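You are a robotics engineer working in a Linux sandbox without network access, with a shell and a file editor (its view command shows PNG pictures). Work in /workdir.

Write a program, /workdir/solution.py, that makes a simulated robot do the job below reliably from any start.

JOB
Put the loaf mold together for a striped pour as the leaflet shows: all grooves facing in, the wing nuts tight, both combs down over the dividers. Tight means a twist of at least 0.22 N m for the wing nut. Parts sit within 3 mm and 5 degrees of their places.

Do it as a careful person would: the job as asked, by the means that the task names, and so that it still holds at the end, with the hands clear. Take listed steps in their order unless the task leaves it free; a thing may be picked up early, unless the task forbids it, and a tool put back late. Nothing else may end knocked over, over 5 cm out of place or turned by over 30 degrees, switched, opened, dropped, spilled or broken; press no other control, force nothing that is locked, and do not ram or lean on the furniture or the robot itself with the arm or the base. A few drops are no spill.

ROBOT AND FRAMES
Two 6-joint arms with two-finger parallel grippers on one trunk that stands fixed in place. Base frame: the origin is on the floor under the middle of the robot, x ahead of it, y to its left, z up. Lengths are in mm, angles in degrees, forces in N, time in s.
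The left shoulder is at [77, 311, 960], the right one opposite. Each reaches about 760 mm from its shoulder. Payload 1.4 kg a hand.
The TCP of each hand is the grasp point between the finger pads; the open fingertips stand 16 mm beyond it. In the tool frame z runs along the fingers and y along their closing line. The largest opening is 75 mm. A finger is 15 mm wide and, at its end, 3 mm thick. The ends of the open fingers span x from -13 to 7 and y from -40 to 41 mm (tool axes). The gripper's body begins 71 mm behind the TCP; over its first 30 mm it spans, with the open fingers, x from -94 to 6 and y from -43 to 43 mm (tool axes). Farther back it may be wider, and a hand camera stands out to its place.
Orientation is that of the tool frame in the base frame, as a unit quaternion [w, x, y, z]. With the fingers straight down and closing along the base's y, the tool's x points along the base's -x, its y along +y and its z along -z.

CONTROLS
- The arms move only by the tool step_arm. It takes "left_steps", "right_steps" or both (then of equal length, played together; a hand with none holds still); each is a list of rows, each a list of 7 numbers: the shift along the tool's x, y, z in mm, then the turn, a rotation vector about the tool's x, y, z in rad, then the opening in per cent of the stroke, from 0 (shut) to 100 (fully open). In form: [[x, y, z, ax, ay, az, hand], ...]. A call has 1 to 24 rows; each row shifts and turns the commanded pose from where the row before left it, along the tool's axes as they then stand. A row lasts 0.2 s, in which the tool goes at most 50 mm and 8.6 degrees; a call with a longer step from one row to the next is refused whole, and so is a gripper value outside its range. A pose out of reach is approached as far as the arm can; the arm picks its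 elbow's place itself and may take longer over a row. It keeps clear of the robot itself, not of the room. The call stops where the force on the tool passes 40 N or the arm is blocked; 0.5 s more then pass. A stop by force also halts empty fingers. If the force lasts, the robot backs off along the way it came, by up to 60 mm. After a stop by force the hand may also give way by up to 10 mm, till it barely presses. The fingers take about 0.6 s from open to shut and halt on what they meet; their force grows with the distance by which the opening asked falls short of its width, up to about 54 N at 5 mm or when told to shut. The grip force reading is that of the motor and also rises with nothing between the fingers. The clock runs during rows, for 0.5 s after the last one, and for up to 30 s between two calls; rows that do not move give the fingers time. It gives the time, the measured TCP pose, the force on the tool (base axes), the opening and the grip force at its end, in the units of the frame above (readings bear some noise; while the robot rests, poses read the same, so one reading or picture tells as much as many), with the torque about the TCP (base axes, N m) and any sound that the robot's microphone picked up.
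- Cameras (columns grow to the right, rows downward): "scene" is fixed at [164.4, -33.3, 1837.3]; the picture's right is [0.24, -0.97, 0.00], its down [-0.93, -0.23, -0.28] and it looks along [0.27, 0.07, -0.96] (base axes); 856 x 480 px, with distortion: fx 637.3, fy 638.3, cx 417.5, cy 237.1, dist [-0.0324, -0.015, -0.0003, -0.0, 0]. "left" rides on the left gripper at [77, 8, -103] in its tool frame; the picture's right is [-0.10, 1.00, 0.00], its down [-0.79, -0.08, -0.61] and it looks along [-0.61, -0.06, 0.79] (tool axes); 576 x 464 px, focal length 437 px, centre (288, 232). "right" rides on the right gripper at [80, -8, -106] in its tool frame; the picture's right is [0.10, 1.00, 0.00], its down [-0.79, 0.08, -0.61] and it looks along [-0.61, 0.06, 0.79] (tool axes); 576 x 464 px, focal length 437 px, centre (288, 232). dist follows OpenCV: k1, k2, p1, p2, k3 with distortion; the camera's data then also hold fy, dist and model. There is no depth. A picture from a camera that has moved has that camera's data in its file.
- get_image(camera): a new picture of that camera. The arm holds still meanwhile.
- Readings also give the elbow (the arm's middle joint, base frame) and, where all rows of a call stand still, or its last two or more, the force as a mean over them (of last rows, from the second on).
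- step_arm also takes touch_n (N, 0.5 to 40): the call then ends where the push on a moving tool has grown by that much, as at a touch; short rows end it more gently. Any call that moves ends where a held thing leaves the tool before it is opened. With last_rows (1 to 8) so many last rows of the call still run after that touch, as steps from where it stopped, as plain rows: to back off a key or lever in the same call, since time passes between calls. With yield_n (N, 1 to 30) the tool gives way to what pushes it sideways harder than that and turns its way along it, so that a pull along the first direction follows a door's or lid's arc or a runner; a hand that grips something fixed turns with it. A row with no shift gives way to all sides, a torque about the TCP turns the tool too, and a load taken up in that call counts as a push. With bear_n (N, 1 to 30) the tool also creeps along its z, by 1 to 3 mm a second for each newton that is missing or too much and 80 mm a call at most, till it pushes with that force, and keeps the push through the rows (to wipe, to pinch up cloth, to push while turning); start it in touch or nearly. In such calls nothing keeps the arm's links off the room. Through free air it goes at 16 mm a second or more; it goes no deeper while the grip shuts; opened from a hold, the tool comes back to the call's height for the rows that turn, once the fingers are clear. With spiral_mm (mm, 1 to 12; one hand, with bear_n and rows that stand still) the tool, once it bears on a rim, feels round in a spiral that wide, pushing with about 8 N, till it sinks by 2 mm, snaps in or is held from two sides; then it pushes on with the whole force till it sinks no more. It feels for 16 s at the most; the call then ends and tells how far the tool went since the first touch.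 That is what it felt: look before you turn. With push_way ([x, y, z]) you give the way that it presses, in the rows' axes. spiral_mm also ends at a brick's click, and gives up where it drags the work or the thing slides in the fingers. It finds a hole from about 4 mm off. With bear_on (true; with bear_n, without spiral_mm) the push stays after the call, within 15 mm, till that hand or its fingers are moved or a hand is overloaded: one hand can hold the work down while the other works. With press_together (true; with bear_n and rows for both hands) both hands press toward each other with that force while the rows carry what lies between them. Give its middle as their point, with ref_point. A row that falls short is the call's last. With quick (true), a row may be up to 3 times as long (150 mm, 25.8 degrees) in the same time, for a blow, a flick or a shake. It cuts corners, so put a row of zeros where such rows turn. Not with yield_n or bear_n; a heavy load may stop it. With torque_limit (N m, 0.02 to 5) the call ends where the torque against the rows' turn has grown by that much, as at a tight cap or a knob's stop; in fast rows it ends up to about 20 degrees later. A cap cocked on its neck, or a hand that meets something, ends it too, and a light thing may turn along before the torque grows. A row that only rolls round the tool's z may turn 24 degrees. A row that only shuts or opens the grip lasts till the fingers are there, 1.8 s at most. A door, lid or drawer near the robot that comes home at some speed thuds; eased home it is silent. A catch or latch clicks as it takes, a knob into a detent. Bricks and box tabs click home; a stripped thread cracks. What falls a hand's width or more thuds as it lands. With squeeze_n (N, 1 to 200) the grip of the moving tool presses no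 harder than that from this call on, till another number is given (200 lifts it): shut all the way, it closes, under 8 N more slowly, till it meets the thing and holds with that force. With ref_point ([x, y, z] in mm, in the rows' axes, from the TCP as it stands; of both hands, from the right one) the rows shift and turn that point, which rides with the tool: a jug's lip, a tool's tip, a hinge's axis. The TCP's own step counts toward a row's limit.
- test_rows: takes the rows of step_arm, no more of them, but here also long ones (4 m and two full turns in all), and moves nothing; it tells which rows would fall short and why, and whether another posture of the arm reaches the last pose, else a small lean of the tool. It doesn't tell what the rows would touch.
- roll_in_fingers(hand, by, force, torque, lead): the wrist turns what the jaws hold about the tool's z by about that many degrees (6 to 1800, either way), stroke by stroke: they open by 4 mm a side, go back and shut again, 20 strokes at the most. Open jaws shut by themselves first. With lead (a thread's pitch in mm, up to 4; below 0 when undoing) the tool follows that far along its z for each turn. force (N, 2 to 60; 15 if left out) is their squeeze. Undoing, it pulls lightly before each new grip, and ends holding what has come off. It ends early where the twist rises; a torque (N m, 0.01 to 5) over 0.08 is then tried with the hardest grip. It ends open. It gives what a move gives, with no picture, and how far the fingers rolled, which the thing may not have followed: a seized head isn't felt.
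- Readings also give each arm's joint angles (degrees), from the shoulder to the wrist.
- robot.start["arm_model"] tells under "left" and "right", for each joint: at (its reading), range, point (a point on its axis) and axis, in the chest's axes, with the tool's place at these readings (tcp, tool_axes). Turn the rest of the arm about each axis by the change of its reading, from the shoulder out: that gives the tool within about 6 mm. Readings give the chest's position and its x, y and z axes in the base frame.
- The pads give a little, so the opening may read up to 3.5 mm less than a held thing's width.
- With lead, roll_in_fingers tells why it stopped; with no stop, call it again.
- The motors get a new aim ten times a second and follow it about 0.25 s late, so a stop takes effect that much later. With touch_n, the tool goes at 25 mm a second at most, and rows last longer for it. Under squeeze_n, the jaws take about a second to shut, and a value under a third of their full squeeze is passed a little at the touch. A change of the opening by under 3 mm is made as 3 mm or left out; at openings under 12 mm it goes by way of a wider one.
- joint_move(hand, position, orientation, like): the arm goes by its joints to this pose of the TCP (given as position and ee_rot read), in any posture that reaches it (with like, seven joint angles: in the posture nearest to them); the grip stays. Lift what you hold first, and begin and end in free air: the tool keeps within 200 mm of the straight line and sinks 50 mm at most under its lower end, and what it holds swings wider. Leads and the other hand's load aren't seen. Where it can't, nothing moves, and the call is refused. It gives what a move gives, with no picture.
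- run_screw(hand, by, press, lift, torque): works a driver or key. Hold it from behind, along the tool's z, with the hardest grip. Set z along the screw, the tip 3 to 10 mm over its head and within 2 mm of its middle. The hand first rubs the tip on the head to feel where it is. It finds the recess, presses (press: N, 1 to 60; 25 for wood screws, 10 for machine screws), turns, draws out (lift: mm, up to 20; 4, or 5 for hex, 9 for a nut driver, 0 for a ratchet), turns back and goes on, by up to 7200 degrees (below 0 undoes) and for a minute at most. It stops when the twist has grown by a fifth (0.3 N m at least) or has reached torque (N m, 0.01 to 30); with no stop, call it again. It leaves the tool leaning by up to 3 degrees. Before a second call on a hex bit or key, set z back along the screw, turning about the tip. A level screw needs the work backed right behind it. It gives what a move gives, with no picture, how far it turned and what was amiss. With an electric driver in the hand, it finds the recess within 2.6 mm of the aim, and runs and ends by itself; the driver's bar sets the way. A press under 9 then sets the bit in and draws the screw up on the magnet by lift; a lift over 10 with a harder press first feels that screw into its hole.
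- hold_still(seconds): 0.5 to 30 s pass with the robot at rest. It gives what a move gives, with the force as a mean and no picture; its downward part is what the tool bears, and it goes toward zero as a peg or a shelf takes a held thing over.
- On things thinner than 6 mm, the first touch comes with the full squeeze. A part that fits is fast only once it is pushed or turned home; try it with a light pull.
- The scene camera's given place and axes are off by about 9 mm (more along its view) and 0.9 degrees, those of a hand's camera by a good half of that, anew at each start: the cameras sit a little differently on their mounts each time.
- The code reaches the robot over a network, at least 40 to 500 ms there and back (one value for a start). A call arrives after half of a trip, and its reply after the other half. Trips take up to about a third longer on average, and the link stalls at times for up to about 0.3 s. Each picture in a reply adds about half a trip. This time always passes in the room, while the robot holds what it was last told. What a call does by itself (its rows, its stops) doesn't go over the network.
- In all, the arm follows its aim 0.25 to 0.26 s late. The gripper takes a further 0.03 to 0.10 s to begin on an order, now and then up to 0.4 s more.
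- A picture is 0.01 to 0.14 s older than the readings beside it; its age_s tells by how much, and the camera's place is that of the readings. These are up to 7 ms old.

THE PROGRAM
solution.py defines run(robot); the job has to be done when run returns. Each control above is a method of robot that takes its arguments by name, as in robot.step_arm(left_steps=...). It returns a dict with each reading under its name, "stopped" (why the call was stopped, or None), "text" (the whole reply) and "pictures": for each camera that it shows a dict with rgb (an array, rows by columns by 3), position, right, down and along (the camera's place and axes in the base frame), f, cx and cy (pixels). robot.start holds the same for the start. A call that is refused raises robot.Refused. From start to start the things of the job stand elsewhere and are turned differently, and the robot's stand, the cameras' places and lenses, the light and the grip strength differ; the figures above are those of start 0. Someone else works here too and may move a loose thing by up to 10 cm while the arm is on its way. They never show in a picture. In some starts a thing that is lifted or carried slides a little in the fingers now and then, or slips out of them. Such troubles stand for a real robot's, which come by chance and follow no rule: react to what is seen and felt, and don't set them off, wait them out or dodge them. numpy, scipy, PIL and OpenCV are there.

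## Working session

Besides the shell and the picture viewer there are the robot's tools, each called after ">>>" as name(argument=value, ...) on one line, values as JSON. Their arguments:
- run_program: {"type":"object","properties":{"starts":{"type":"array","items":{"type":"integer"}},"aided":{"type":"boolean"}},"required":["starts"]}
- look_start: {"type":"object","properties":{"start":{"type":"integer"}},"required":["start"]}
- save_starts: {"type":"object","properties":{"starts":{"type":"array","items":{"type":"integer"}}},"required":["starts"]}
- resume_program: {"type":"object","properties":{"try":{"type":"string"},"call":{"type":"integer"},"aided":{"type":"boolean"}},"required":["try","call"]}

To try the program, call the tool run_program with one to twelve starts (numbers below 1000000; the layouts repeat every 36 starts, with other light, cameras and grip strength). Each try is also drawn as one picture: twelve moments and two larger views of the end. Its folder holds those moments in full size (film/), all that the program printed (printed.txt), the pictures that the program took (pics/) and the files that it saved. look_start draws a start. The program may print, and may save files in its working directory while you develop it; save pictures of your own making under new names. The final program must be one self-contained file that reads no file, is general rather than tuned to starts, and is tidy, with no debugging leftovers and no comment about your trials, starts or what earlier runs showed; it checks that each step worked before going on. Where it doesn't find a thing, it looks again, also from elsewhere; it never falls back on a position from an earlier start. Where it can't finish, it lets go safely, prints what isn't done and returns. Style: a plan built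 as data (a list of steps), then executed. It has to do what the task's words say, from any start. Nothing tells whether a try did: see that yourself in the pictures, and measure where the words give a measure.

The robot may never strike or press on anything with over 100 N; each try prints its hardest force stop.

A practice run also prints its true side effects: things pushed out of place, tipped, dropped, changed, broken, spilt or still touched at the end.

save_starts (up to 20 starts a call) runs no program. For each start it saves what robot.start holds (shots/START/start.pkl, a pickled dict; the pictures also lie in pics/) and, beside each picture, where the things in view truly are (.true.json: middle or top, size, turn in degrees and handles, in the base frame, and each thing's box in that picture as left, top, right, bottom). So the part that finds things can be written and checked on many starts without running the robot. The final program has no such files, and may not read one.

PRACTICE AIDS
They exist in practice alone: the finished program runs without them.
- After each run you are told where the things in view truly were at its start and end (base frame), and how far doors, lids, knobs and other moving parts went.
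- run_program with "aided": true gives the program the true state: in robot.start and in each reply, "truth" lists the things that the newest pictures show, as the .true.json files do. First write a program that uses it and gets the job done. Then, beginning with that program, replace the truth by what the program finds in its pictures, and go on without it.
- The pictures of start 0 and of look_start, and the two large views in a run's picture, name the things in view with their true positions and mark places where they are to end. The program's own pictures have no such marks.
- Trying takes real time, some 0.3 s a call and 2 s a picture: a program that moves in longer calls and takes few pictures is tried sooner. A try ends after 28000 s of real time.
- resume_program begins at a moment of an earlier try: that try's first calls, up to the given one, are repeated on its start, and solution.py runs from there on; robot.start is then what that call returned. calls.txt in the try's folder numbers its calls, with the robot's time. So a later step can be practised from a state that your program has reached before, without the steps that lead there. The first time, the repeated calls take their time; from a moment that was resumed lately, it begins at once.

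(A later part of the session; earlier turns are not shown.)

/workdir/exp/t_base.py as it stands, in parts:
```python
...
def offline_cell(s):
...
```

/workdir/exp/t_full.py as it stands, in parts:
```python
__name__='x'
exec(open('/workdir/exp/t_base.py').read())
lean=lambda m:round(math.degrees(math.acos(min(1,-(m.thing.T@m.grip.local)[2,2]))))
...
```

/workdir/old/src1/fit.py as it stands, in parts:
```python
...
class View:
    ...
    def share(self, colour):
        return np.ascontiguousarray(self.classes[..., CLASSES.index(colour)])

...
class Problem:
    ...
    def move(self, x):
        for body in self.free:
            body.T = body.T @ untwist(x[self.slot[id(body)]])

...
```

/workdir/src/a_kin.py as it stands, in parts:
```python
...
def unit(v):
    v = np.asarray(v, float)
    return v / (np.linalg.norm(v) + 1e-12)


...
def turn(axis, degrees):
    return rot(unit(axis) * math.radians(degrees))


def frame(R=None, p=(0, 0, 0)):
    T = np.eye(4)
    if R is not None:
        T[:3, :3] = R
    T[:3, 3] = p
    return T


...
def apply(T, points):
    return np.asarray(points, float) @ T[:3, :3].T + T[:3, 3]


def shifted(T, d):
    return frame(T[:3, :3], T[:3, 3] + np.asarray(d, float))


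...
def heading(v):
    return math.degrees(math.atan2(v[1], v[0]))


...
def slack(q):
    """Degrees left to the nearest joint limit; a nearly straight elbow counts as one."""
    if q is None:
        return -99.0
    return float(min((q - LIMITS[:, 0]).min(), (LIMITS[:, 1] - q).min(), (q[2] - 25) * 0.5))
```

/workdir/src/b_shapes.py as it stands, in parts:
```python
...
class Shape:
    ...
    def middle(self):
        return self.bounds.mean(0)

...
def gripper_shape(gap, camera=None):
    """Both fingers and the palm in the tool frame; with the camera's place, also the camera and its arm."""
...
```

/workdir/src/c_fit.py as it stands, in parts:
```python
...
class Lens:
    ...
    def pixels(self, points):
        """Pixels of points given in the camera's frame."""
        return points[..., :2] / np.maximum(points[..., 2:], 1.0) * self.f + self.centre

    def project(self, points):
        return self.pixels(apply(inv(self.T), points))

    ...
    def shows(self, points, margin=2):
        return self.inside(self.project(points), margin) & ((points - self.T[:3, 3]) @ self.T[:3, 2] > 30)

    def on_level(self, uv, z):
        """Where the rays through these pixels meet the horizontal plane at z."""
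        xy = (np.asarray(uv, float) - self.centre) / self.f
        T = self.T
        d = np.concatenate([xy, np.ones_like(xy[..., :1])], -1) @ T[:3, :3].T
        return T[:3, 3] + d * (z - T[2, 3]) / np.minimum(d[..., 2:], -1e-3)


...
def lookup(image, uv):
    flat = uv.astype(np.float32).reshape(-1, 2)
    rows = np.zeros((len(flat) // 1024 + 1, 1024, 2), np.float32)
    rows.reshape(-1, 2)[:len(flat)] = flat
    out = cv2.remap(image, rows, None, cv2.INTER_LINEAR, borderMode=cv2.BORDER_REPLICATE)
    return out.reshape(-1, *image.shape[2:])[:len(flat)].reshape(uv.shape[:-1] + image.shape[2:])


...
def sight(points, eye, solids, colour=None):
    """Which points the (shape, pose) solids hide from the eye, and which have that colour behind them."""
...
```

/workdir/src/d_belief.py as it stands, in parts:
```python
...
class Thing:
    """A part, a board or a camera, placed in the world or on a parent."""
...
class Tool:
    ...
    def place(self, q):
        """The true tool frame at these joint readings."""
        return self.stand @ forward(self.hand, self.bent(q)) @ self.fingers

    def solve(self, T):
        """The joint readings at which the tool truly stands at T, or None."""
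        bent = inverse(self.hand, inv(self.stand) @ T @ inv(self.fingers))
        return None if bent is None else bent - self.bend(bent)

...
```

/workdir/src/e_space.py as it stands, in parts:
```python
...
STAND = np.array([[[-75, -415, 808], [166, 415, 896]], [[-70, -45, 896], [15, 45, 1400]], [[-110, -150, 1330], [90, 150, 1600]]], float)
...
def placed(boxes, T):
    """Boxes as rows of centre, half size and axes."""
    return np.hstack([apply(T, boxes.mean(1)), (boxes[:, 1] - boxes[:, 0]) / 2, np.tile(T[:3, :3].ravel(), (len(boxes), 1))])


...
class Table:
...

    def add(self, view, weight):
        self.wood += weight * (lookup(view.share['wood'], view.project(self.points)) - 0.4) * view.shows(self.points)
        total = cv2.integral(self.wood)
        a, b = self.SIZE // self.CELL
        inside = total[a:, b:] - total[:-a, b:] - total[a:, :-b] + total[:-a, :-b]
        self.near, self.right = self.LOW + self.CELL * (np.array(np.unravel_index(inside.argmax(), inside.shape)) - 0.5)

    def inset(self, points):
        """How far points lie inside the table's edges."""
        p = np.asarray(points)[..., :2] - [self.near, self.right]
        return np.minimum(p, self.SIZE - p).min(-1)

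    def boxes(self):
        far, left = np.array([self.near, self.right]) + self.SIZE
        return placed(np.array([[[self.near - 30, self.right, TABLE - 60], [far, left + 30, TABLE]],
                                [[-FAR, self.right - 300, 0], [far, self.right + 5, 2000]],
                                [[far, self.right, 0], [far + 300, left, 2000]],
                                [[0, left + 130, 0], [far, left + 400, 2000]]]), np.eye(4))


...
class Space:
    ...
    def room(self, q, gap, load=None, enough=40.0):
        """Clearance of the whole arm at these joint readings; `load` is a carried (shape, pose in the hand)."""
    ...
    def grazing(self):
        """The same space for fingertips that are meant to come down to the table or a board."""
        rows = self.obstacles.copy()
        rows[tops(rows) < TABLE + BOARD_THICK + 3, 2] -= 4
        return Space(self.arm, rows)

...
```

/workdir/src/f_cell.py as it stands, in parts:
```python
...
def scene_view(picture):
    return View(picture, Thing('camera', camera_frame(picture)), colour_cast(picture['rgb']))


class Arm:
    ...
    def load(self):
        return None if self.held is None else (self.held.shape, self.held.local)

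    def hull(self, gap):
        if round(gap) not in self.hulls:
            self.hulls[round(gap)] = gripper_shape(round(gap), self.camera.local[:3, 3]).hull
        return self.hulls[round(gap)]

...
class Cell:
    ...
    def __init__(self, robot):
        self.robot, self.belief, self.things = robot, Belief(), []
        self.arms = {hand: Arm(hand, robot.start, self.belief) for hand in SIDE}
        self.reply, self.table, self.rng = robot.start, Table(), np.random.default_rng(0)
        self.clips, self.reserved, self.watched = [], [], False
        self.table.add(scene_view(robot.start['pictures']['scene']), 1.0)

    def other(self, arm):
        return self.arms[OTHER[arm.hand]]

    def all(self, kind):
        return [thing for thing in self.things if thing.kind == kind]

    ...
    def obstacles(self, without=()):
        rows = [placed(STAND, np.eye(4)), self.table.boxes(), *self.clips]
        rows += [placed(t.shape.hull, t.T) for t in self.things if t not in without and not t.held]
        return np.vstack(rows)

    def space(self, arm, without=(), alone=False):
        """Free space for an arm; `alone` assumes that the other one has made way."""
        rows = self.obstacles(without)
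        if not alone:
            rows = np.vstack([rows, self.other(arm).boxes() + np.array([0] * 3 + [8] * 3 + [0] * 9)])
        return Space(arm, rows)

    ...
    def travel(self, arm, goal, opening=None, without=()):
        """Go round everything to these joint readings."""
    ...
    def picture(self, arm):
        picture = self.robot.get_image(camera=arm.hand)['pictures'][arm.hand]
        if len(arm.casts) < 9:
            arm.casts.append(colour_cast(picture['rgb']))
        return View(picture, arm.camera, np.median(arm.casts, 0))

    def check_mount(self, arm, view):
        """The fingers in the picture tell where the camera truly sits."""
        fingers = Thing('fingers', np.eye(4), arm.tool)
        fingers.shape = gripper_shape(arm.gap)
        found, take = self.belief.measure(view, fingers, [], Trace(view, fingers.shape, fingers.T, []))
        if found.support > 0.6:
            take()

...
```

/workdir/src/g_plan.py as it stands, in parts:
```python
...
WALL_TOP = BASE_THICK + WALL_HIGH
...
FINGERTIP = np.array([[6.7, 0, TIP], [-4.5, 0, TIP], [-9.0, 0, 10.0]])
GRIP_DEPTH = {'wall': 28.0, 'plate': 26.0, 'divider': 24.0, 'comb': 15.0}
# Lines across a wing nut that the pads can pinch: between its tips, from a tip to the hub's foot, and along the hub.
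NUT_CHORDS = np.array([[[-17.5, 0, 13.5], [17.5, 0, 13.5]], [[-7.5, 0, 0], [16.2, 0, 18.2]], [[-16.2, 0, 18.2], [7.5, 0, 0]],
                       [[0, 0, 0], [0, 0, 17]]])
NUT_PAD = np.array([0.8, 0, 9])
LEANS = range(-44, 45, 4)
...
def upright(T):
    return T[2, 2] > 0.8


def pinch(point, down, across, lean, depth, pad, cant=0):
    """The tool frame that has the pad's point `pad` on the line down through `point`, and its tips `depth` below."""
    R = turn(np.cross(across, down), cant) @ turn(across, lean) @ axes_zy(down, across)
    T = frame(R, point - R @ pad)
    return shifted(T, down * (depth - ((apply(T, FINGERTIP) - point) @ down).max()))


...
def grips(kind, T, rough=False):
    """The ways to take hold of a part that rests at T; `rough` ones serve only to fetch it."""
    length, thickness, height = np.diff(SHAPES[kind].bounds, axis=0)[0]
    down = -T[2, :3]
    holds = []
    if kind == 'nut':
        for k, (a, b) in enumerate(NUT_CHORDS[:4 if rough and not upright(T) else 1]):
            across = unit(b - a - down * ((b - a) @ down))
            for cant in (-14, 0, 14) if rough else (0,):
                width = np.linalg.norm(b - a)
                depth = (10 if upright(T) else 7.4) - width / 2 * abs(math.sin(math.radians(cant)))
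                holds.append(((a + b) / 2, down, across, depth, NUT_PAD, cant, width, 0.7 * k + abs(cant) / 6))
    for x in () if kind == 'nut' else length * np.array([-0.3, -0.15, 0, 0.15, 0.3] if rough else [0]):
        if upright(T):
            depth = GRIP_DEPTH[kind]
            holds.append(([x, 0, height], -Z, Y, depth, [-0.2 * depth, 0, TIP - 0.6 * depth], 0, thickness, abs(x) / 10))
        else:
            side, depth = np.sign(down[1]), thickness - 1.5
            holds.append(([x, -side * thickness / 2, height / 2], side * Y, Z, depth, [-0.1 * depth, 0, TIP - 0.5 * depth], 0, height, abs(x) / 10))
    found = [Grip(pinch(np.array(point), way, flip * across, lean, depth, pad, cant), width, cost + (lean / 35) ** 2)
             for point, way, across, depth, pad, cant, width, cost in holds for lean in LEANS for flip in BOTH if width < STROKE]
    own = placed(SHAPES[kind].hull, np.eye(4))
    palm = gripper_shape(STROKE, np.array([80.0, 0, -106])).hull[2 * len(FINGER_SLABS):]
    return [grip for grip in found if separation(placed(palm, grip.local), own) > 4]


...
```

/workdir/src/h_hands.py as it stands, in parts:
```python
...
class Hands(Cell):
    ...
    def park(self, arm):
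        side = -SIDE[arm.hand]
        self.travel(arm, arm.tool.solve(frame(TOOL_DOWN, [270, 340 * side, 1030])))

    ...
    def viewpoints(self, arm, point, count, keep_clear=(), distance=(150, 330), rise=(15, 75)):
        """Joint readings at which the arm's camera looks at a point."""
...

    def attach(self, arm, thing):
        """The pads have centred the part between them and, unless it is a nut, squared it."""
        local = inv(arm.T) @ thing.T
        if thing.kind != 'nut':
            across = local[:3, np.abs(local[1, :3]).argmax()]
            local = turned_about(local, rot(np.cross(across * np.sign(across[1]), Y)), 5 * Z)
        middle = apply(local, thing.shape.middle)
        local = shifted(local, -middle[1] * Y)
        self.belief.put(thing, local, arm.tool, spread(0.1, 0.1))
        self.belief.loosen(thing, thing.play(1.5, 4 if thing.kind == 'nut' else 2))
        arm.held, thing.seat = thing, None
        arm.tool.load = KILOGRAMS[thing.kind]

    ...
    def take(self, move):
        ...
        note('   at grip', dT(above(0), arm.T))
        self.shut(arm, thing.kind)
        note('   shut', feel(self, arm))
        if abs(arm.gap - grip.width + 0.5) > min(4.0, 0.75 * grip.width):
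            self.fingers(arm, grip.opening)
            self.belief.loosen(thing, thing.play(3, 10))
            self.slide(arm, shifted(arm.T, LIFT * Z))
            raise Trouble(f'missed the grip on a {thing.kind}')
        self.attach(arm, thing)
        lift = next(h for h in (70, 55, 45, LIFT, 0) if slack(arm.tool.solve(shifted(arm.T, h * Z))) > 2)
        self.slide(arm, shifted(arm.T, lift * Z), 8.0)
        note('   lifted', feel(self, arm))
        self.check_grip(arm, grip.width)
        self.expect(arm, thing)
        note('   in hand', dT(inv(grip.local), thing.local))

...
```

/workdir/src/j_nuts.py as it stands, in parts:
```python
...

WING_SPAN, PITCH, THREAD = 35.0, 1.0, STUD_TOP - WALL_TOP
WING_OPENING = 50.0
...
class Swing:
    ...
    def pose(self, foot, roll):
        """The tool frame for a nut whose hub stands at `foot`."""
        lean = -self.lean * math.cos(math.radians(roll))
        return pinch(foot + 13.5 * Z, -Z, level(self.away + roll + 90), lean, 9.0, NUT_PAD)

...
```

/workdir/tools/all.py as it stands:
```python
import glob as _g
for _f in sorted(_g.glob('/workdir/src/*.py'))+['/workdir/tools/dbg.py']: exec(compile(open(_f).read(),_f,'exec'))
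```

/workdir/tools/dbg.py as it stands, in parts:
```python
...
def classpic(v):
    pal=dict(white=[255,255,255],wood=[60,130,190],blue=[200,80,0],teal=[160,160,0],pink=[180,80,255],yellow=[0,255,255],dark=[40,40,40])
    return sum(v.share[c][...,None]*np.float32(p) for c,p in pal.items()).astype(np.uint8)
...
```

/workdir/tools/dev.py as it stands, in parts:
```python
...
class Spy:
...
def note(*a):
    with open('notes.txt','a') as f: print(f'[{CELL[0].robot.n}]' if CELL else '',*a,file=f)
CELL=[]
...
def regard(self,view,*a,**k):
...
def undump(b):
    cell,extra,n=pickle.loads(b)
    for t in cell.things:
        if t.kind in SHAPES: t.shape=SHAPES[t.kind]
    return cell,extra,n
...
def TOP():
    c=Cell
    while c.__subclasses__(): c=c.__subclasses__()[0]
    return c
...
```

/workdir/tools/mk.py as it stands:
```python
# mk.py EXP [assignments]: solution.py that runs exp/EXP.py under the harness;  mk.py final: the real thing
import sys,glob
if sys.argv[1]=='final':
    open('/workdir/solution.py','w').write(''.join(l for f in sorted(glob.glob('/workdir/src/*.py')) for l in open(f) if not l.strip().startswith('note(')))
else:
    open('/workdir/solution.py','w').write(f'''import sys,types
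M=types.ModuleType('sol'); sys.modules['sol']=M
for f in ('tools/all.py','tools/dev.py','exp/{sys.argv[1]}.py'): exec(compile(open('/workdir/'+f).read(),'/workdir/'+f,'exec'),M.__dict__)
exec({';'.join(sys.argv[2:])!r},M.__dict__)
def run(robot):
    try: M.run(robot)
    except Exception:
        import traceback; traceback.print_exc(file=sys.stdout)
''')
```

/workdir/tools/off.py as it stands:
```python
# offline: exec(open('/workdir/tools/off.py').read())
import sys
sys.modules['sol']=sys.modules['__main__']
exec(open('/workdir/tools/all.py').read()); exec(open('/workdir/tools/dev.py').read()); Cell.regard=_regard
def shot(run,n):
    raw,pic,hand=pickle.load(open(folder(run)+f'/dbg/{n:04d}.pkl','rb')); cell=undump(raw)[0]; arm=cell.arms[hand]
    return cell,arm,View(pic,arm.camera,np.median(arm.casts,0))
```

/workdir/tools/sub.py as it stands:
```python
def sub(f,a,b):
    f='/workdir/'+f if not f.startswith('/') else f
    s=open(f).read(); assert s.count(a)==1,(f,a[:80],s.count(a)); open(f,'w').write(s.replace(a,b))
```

```bash
cd /workdir; pkill -f t_full.py; cat > /tmp/ed.py <<'E'
exec(open('/workdir/tools/sub.py').read())
f='src/g_plan.py'
sub(f,"'comb': 15.0}","'comb': 11.5}")
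s=open('/workdir/'+f).read()
a=s.index('# Lines across a wing nut'); b=s.index('NUT_PAD =')
s=s[:a]+'WING_SPAN, WING_TIPS = 35.0, np.array([0, 0, 13.5])\n'+s[b:]
a=s.index("    if kind == 'nut':\n        for k, (a, b)"); b=s.index("    for x in () if kind == 'nut'")
s=s[:a]+'''    for cant in () if kind != 'nut' else (-20, -10, 0, 10, 20) if rough else (0,):
        dip = abs(math.sin(math.radians(cant)))
        holds.append((WING_TIPS, down, unit(X - down * down[0]), (10 if upright(T) else 7.4) - 17.5 * dip, NUT_PAD, cant, WING_SPAN, abs(cant) / 6))
        if rough and abs(down[2]) < 0.6:
            holds.append((HUB_HIGH / 2 * Z, down, unit(Z - down * down[2]), -1 - 3 * dip, NUT_PAD, cant, 11.5, abs(cant) / 6))
'''+s[b:]
open('/workdir/'+f,'w').write(s)
sub('src/j_nuts.py','WING_SPAN, PITCH, THREAD = 35.0, 1.0, STUD_TOP - WALL_TOP','PITCH, THREAD = 1.0, STUD_TOP - WALL_TOP')
sub('src/j_nuts.py','pinch(foot + 13.5 * Z,','pinch(foot + WING_TIPS,')
f='src/h_hands.py'
sub(f,'def attach(self, arm, thing):','def attach(self, arm, thing, grip):')
sub(f,'''        middle = apply(local, thing.shape.middle)
        local = shifted(local, -middle[1] * Y)
''','''        local = shifted(local, -apply(local, grip.local @ [0, 0, 10, 1] @ np.eye(4, 3))[1] * Y)
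'''.replace('grip.local @ [0, 0, 10, 1] @ np.eye(4, 3)','apply(grip.local, NUT_PAD)'))
sub(f,'self.attach(arm, thing)','self.attach(arm, thing, grip)')
E
python /tmp/ed.py
(OMP_NUM_THREADS=1 nohup python exp/t_full.py 'range(18)' > /tmp/full1 2>&1 &) ; (OMP_NUM_THREADS=1 nohup python exp/t_full.py 'range(18,36)' > /tmp/full2 2>&1 &) ; grep -n -i "left the tool\|thud" runs/01[6-9]*/replies.txt runs/02*/replies.txt | cut -c1-200 | head; sleep 330; cat /tmp/full1 /tmp/full2 | grep FAIL | sed 's/ P.* N/ N/;' | cut -c1-200; cat /tmp/full1 /tmp/full2 | wc -l
```

```text
runs/016_start7/replies.txt:1149:stopped in row 8 (left hand): the held thing left the tool; the commanded pose is now the measured one
runs/018_start9/replies.txt:172:heard: thud
runs/018_start9/replies.txt:173:stopped in row 14 (right hand): the held thing left the tool; the commanded pose is now the measured one
runs/023_start17/replies.txt:2893:stopped in row 4 (right hand): the held thing left the tool; the commanded pose is now the measured one
runs/023_start17/replies.txt:3372:stopped in row 3 (right hand): the held thing left the tool; the commanded pose is now the measured one
runs/023_start17/replies.txt:4780:stopped in row 4 (right hand): the held thing left the tool; the commanded pose is now the measured one
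runs/023_start17/replies.txt:4871:stopped in row 3 (right hand): the held thing left the tool; the commanded pose is now the measured one
runs/023_start17/replies.txt:5801:stopped in row 2 (right hand): the held thing left the tool; the commanded pose is now the measured one
runs/023_start17/replies.txt:7299:stopped in row 3 (right hand): the held thing left the tool; the commanded pose is now the measured one
runs/023_start17/replies.txt:7799:stopped in row 3 (right hand): the held thing left the tool; the commanded pose is now the measured one
0 [360. 111.] 1 Wl12(4) Wl16(4) NFAIL[ 642. -183.  748.] Dr28(5) Dr32(7) Dr24(6) Cr20(6) Cr32(7) 15s
1 [370. -63.] 0 clear:nutr24(10) Wl16(11)>r4(4) Wl24(4) NFAIL[ 421. -236.  748.] Dr12(4) Dr4(5) Dr8(5) Cr16(5) Cr16(5) 12s
4 [390.  33.] 3 Wl20(4) Wl20(14)~l24(13)~l12(14)~FAIL[485. 583. 751.] Nr31(16)~r44(17)>r32(6) Dr24(4) Dr24(6) Dr24(6) Cr20(6) Cr24(6) 23s
7 [360. -10.] 0 Wl12(3) Wl20(4) NFAIL[ 407. -179.  748.] Dr12(4) Dr8(5) Dr12(5) Cr16(5) Cr16(5) 18s
8 [380.  -4.] 0 Wl12(3) Wl20(4) NFAIL[272. -79. 748.] Dr12(4) Dr12(5) Dr16(5) Cr16(5) Cr16(5) 16s
9 [350. 116.] 0 Wl8(10)>r16(4) Wl8(4) NFAIL[213.   7. 748.] Dr24(5) Dr24(6) Dr28(6) Cr32(8) Cr20(6) 20s
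13 [370. -11.] 0 clear:nutr24(13) Wl28(10)~l36(13)>l0(6) Wl8(11)~l4(12)~l8(12)~FAIL[483. 540. 751.] N? Dr16(4) Dr16(5) Dr16(5) Cr16(5) Cr16(5) 11s
17 [360. -20.] 0 Wl12(4) Wl20(4) NFAIL[ 196. -114.  748.] Dr12(3) Dr8(5) Dr12(5) Cr16(5) Cr12(5) 16s
20 [360. -30.] 0 Wl20(5) Wl12(3) NFAIL[ 223. -322.  748.] Dr12(3) Dr12(5) Dr8(5) Cr12(5) Cr16(5) 13s
21 [390. 122.] 3 Wl16(4) Wl44(18)>r36(6) Nr12(11)~r4(9)~r0(9)~FAIL[ 444. -253.  756.] Dr32(5) Dr36(7) Dr32(7) Cr28(7) Cr40(10) 17s
24 [370. 145.] 0 Wl8(3) Wl12(4) NFAIL[256.  56. 748.] Dl20(4) Dr32(6) Dl28(6) Cr8(10)>l12(5) Cr28(7) 15s
30 [360.  31.] 0 Wl12(3) Wl12(4) N? Dr12(4) Dr12(5) Dr16(5) Cr16(5) Cr16(5) 8s
32 [350. -32.] 0 clear:nutr28(13) Wl8(12)>l4(7) Wl20(4) NFAIL[ 330. -193.  748.] Dr12(4) Dr8(5) Dr12(5) Cr16(5) Cr16(5) 10s
33 [400.  10.] 2 Wl24(5) Wl32(15)~l28(14)~l16(14)~FAIL[485. 583. 751.] NFAIL[ 657. -116.  748.] Dr20(4) Dr24(6) Dr20(6) Cr20(6) Cr20(6) 15s
36
```

```bash
cd /workdir; cat > /tmp/a.py <<'E'
__name__='x'
exec(open('/workdir/exp/t_base.py').read())
def best(c,n):
    T=n.T; down=-T[2,:3]; out=[]
    for name,pt,ac,dep,w in (('tip',WING_TIPS,X,7.4,35),('hub',4.8*Z,Z,-1,11.5),('dg1',np.array([4.3,0,9.1]),unit([23.7,0,18.2]),7.4,30),('dg2',np.array([-4.3,0,9.1]),unit([-23.7,0,18.2]),7.4,30)):
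        b=(-99,)
        for arm in c.arms.values():
            sp=c.space(arm,[n],alone=True).grazing()
            for flip in BOTH:
              for sk in (-15,0,15):
                for lean in range(-56,57,4):
                    for cant in (-30,-20,-10,0,10,20,30):
                        G=T@pinch(pt,down,flip*turn(down,sk)@ac,lean,dep-(w/2 if w>20 else 3)*abs(math.sin(math.radians(cant))),NUT_PAD,cant)
                        q=arm.tool.solve(G)
                        if slack(q)>4:
                            r=min(sp.room(q,w+10,None,12),sp.room(arm.tool.solve(shifted(G,20*Z)),w+10,None,12) if slack(arm.tool.solve(shifted(G,20*Z)))>2 else -9)
                            b=max(b,(round(min(r,4),1)-abs(cant)/100-abs(sk)/100,arm.hand[0],lean,cant,sk))
        out.append((name,b))
    return out
for s,p in ((0,(642,-183)),(33,(657,-116)),(17,(196,-114)),(17,(190,-269)),(20,(223,-322)),(32,(330,-193)),(7,(407,-179)),(1,(421,-236)),(9,(213,7)),(9,(197,-148))):
    c=offline_cell(s); n=min(c.all('nut'),key=lambda n:np.linalg.norm(n.middle[:2]-p))
    print(s,p,round(heading(n.T[:3,0])),best(c,n),flush=True)
E
python /tmp/a.py
```

```text
0 (642, -183) -111 [('tip', (-3.15, 'r', -4, -30, 15)), ('hub', (-6.9, 'r', -44, 0, 0)), ('dg1', (-0.9500000000000001, 'r', 0, -30, -15)), ('dg2', (-9.15, 'r', -24, -30, 15))]
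33 (657, -116) -122 [('tip', (3.45, 'r', -40, 0, -15)), ('hub', (-7.25, 'r', -12, 30, -15)), ('dg1', (0.9500000000000001, 'r', 4, 20, -15)), ('dg2', (3.45, 'r', -40, 0, 15))]
17 (196, -114) 142 [('tip', (2.4, 'r', 20, -10, 0)), ('hub', (3.8, 'l', 20, 20, 0)), ('dg1', (-0.04999999999999999, 'r', 28, -10, -15)), ('dg2', (2.15, 'r', 32, -10, 15))]
17 (190, -269) -93 [('tip', (-10.4, 'r', 0, 0, 0)), ('hub', (3.8, 'r', 12, -20, 0)), ('dg1', (1.05, 'r', 28, 10, 15)), ('dg2', (-5.55, 'l', -52, 10, -15))]
20 (223, -322) 3 [('tip', (-2.15, 'r', 28, -10, -15)), ('hub', (-10.4, 'r', 0, 0, 0)), ('dg1', (1.65, 'r', 28, 10, -15)), ('dg2', (-0.85, 'r', 20, 0, 15))]
32 (330, -193) -31 [('tip', (4.0, 'r', 12, 0, 0)), ('hub', (4.0, 'r', 20, 0, 0)), ('dg1', (4.0, 'r', 12, 0, 0)), ('dg2', (4.0, 'r', 12, 0, 0))]
7 (407, -179) 40 [('tip', (2.45, 'r', 0, -10, 15)), ('hub', (4.0, 'r', 20, 0, 0)), ('dg1', (4.0, 'r', 8, 0, 0)), ('dg2', (-0.9500000000000001, 'r', -36, 30, 15))]
1 (421, -236) -103 [('tip', (-2.2, 'r', -28, 20, 0)), ('hub', (3.85, 'r', -4, 0, -15)), ('dg1', (0.85, 'r', -4, -20, 15)), ('dg2', (0.5499999999999999, 'r', -28, 20, 15))]
9 (213, 7) 124 [('tip', (3.9, 'r', 24, 0, 0)), ('hub', (4.0, 'l', 28, 0, 0)), ('dg1', (3.8, 'r', 28, 0, 0)), ('dg2', (3.9, 'r', 24, 0, 0))]
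9 (197, -148) 80 [('tip', (-10.6, 'r', 0, 0, 0)), ('hub', (3.8, 'r', 32, -20, 0)), ('dg1', (2.25, 'r', 20, 10, 15)), ('dg2', (-1.05, 'l', -52, 10, -15))]
```

```bash
cd /workdir; cat > /tmp/a.py <<'E'
exec(open('/workdir/tools/off.py').read())
ims=[]
for s in (4,10,27,33):
    st=pickle.load(open(f'/workdir/shots/{s}/start.pkl','rb')); v=scene_view(st['pictures']['scene'])
    ims.append(np.hstack([v.rgb[20:420,:,::-1],classpic(v)[20:420]]))
cv2.imwrite('/workdir/pics/a.png',np.vstack(ims))
E
python /tmp/a.py
```

```text
(no output)
```

View /workdir/pics/a.png

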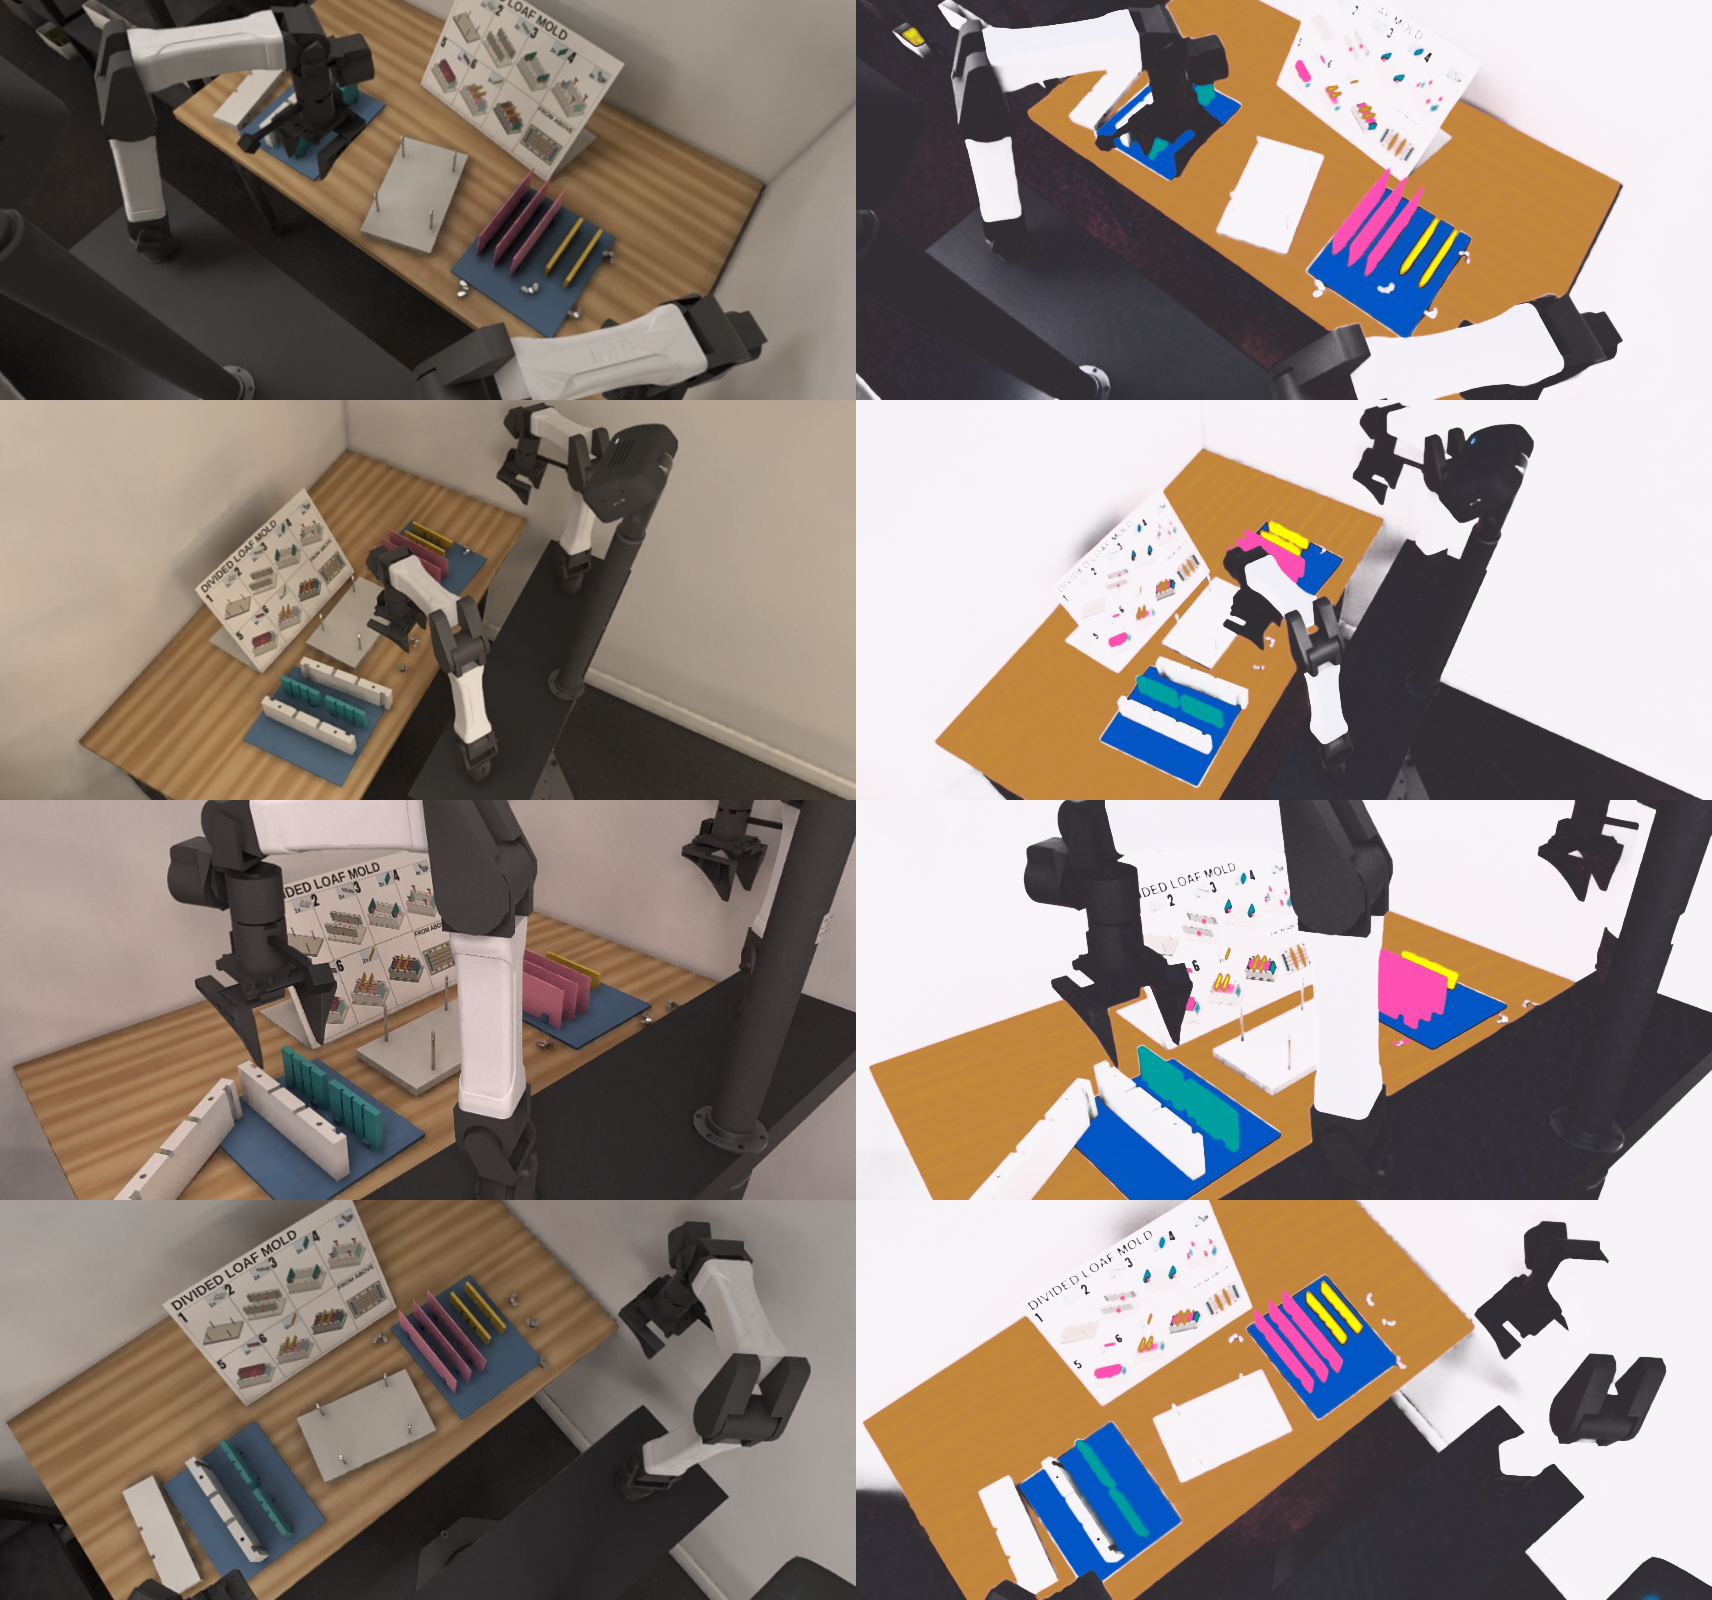

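```bash
cd /workdir
cat > src/l_survey.py <<'E'


# ---------------------------------------------------------------- finding the parts

STOCK = {'leaflet': 1, 'base': 1, 'board': 2, 'divider': 3, 'comb': 2, 'plate': 2, 'wall': 2, 'nut': 4}
CUBE = np.array([[x, y, z] for x in BOTH for y in BOTH for z in BOTH], float)
# Nothing on the table reaches above the first box; the others hold the leaflet and the room's wall until they are seen.
UNSEEN = np.array([[[170, -900, 700], [1200, 900, 870]], [[520, -900, 700], [1200, 900, 1030]], [[-FAR, -900, 0], [1200, -485, 2000]]], float)


def attitudes(kind):
    if kind == 'leaflet':
        return [turn(X, -27)]
    return [np.eye(3)] if kind in ('base', 'board') else [np.eye(3), turn(X, 90)]


def silhouette(view, rows):
    """The pixels that these boxes cover."""
    mask = np.zeros(view.size[::-1], np.uint8)
    for row in rows:
        corners = apply(inv(view.T), row[:3] + (CUBE * row[3:6]) @ row[6:].reshape(3, 3).T)
        if corners[:, 2].min() > 15:
            cv2.fillConvexPoly(mask, cv2.convexHull(view.pixels(corners).round().astype(np.int32)), 1)
    return mask


def cover(view, evidence, R, centres, half):
    """The evidence summed over the picture of a box, for many poses of it."""
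    way = np.einsum('nji,nj->ni', R, view.T[:3, 3] - centres)
    area = 4 * half.prod() / half * np.abs(way) / np.linalg.norm(way, axis=1, keepdims=True) ** 3 * view.f.prod()
    k = np.arange(20)
    along, across = (k + 0.5) / 10 - 1, 2 * ((k * 0.382 + 0.2) % 1) - 1
    faces = np.array([[k ** 0, across, along], [along, k ** 0, across], [along, across, k ** 0]]).transpose(0, 2, 1) * half
    local = (faces * np.where(np.eye(3)[:, None], np.sign(way)[:, None, None], 1)).reshape(len(R), -1, 3)
    uv = view.project(centres[:, None] + local @ R.transpose(0, 2, 1))
    return ((lookup(evidence, uv) * view.inside(uv)).reshape(len(R), 3, -1).mean(-1) * area).sum(-1)


def propose(view, evidence, kind, attitude, floor, rng, count):
    """Scores and poses at which a resting part covers the most of its colour and leaves the least around it."""
    box = SHAPES[kind].boxes[0] if kind == 'base' else SHAPES[kind].bounds
    half, v, u = (box[1] - box[0]) / 2, *np.nonzero(evidence[::2, ::2] > 0.5)
    if len(u) < 12:
        return []
    rise = np.abs(attitude[2]) @ half
    rim = np.minimum(half[0] / 4, 12 * X + 6 * (np.abs(attitude[2]) < 0.9))

    def poses(x):
        return Rotation.from_euler('z', x[:, 2:]).as_matrix() @ attitude, np.column_stack([x[:, :2], floor(x[:, :2]) + rise])

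    def score(x):
        return 2 * cover(view, evidence, *poses(x), half) - cover(view, evidence, *poses(x), half + rim)

    pick, x = rng.integers(len(u), size=4000), rng.uniform(0, math.pi, (4000, 3))
    inside = np.einsum('nij,nj->ni', poses(x)[0], rng.uniform(-0.8, 0.8, (4000, 3)) * half)
    x[:, :2] = (view.on_level(2 * np.column_stack([u, v])[pick], TABLE + rise + inside[:, 2:]) - inside)[:, :2]
    for keep, size in ((300, 0.16), (200, 0.1), (120, 0.06), (80, 0.04), (50, 0.025), (30, 0.015), (count, 0)):
        scores = score(x)
        order = np.argsort(-scores)
        cells = np.floor(x[order] / [0.3 * half[0], 0.3 * half[0], 0.3])
        order = order[np.sort(np.unique(cells, axis=0, return_index=True)[1])][:keep]
        x, scores = x[order], scores[order]
        if size:
            steps = rng.normal(size=(12, len(x), 3)) * [half[0], half[0], 1.2] * size * rng.uniform(0.2, 1, (12, len(x), 1))
            x = np.vstack([x, *(x + steps)])
    return [(s, frame(R, centre - R @ box.mean(0))) for s, R, centre in zip(scores, *poses(x)) if s > 0]


class Surveyor(BaseMover):
    """Looks over the table until every part has been found."""

    def missing(self):
        return [kind for kind, count in STOCK.items() if len(self.all(kind)) < count]

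    def floor(self, xy):
        """The height of the table or the board under these places."""
        z = np.full(len(xy), TABLE)
        for board in self.all('board'):
            inside = (np.abs((xy - board.T[:2, 3]) @ board.T[:2, :2]) < board.shape.bounds[1, :2]).all(1)
            z[inside] = TABLE + BOARD_THICK
        return z

    def robot_mask(self, arm, view):
        own = placed(arm.hull(arm.gap)[:2 * len(FINGER_SLABS) + 1], arm.T)
        return cv2.dilate(silhouette(view, np.vstack([own, self.other(arm).boxes(), placed(STAND, np.eye(4))])), np.ones((7, 7)))

    def detect(self, view, hidden, kind):
        """Add one more thing of this kind if the view shows one."""
        return False

    def scan(self, arm):
        """Take a picture, add what is new in it, and note which part of the table it shows."""
        view = self.picture(arm)
        if len(arm.casts) < 4:
            self.check_mount(arm, view)
        self.regard(view)
        hidden = self.robot_mask(arm, view)
        for kind in self.missing():
            while kind in self.missing() and self.detect(view, hidden, kind):
                pass
        hidden |= silhouette(view, np.vstack([np.zeros((0, 15))] + [placed(t.shape.hull, t.T) for t in self.things if t.kind != 'board']))
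        self.table.add(view, 3.0 * (1 - hidden))
        return view, hidden

    def search(self, around=None, views=16):
        """Look from one place after another at what has been seen least, until nothing is missing."""
        x, y = np.meshgrid(np.arange(170, 720, 25), np.arange(-600, 720, 25))
        spots = np.column_stack([x.ravel(), y.ravel(), np.full(x.size, TABLE + 5)])
        wanted = np.ones(len(spots)) if around is None else 0.01 + np.exp(-(np.linalg.norm(spots - around, axis=1) / 130) ** 2)
        for _ in range(views):
            self.unseen = placed(UNSEEN[[True, not self.all('leaflet'), around is None]], np.eye(4))
            weights = wanted * (self.table.inset(spots) > -60)
            point = spots[self.rng.choice(len(spots), 6, p=weights ** 3 / (weights ** 3).sum())]
            options = [(self.coverage(arm, q, spots) @ weights, arm, q) for arm in self.arms.values() if not arm.held for p in point
                       for q in self.viewpoints(arm, p, 3, distance=(330, 460), rise=(52, 88)) if q is not arm.q]
            for _, arm, q in sorted(options, key=lambda option: -option[0]):
                try:
                    self.travel(arm, q, STROKE)
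                except NoWay:
                    continue
                view, hidden = self.scan(arm)
                wanted *= 1 - 0.75 * self.coverage(arm, arm.q, spots)
                break
            if not self.missing():
                break
        self.unseen = np.zeros((0, 15))

    def coverage(self, arm, q, spots):
        """How well the arm's camera would show each spot from these joint readings."""
        T = arm.tool.place(q)
        arm.lens.camera = Thing('camera', T @ arm.camera.local)
        eye = arm.lens.T[:3, 3]
        solids = [(gripper_shape(STROKE), T)] + [(t.shape, t.T) for t in self.things if t.kind not in ('board', 'nut')]
        shown = arm.lens.shows(spots, 20) & ~sight(spots, eye, solids)[0]
        return shown * np.minimum(1, (440 / np.linalg.norm(spots - eye, axis=1)) ** 3)
E
cat > /tmp/ed.py <<'E'
exec(open('/workdir/tools/sub.py').read())
sub('src/e_space.py','''    def add(self, view, weight):
        self.wood += weight * (lookup(view.share['wood'], view.project(self.points)) - 0.4) * view.shows(self.points)
''','''    def add(self, view, weight):
        evidence = np.float32(weight * (view.share['wood'] + view.share['blue'] - 0.4))
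        self.wood += lookup(evidence, view.project(self.points)) * view.shows(self.points)
''')
sub('src/f_cell.py','self.clips, self.reserved, self.watched = [], [], False','self.clips, self.reserved, self.unseen, self.watched = [], [], np.zeros((0, 15)), False')
sub('src/f_cell.py','self.table.boxes(), *self.clips]','self.table.boxes(), self.unseen, *self.clips]')
sub('tools/dev.py',"    for t in cell.things:\n        if t.kind in SHAPES","    cell.__dict__.setdefault('unseen',np.zeros((0,15)))\n    for t in cell.things:\n        if t.kind in SHAPES")
E
python /tmp/ed.py
cat > exp/s1.py <<'E'
def run(robot):
    cell=TOP()(Spy(robot)); CELL[:]=[cell]
    cell.unseen=placed(UNSEEN,np.eye(4))
    for a in cell.arms.values(): cell.scan(a)
    for a in cell.arms.values(): cell.park(a); cell.scan(a)
    cell.search(views=8); note(cell.table.near,cell.table.right)
E
python tools/mk.py s1; python - <<'E'
import sys; sys.argv=['x']
exec(open('/workdir/tools/off.py').read())
print('ok')
E
```

```text
ok
```

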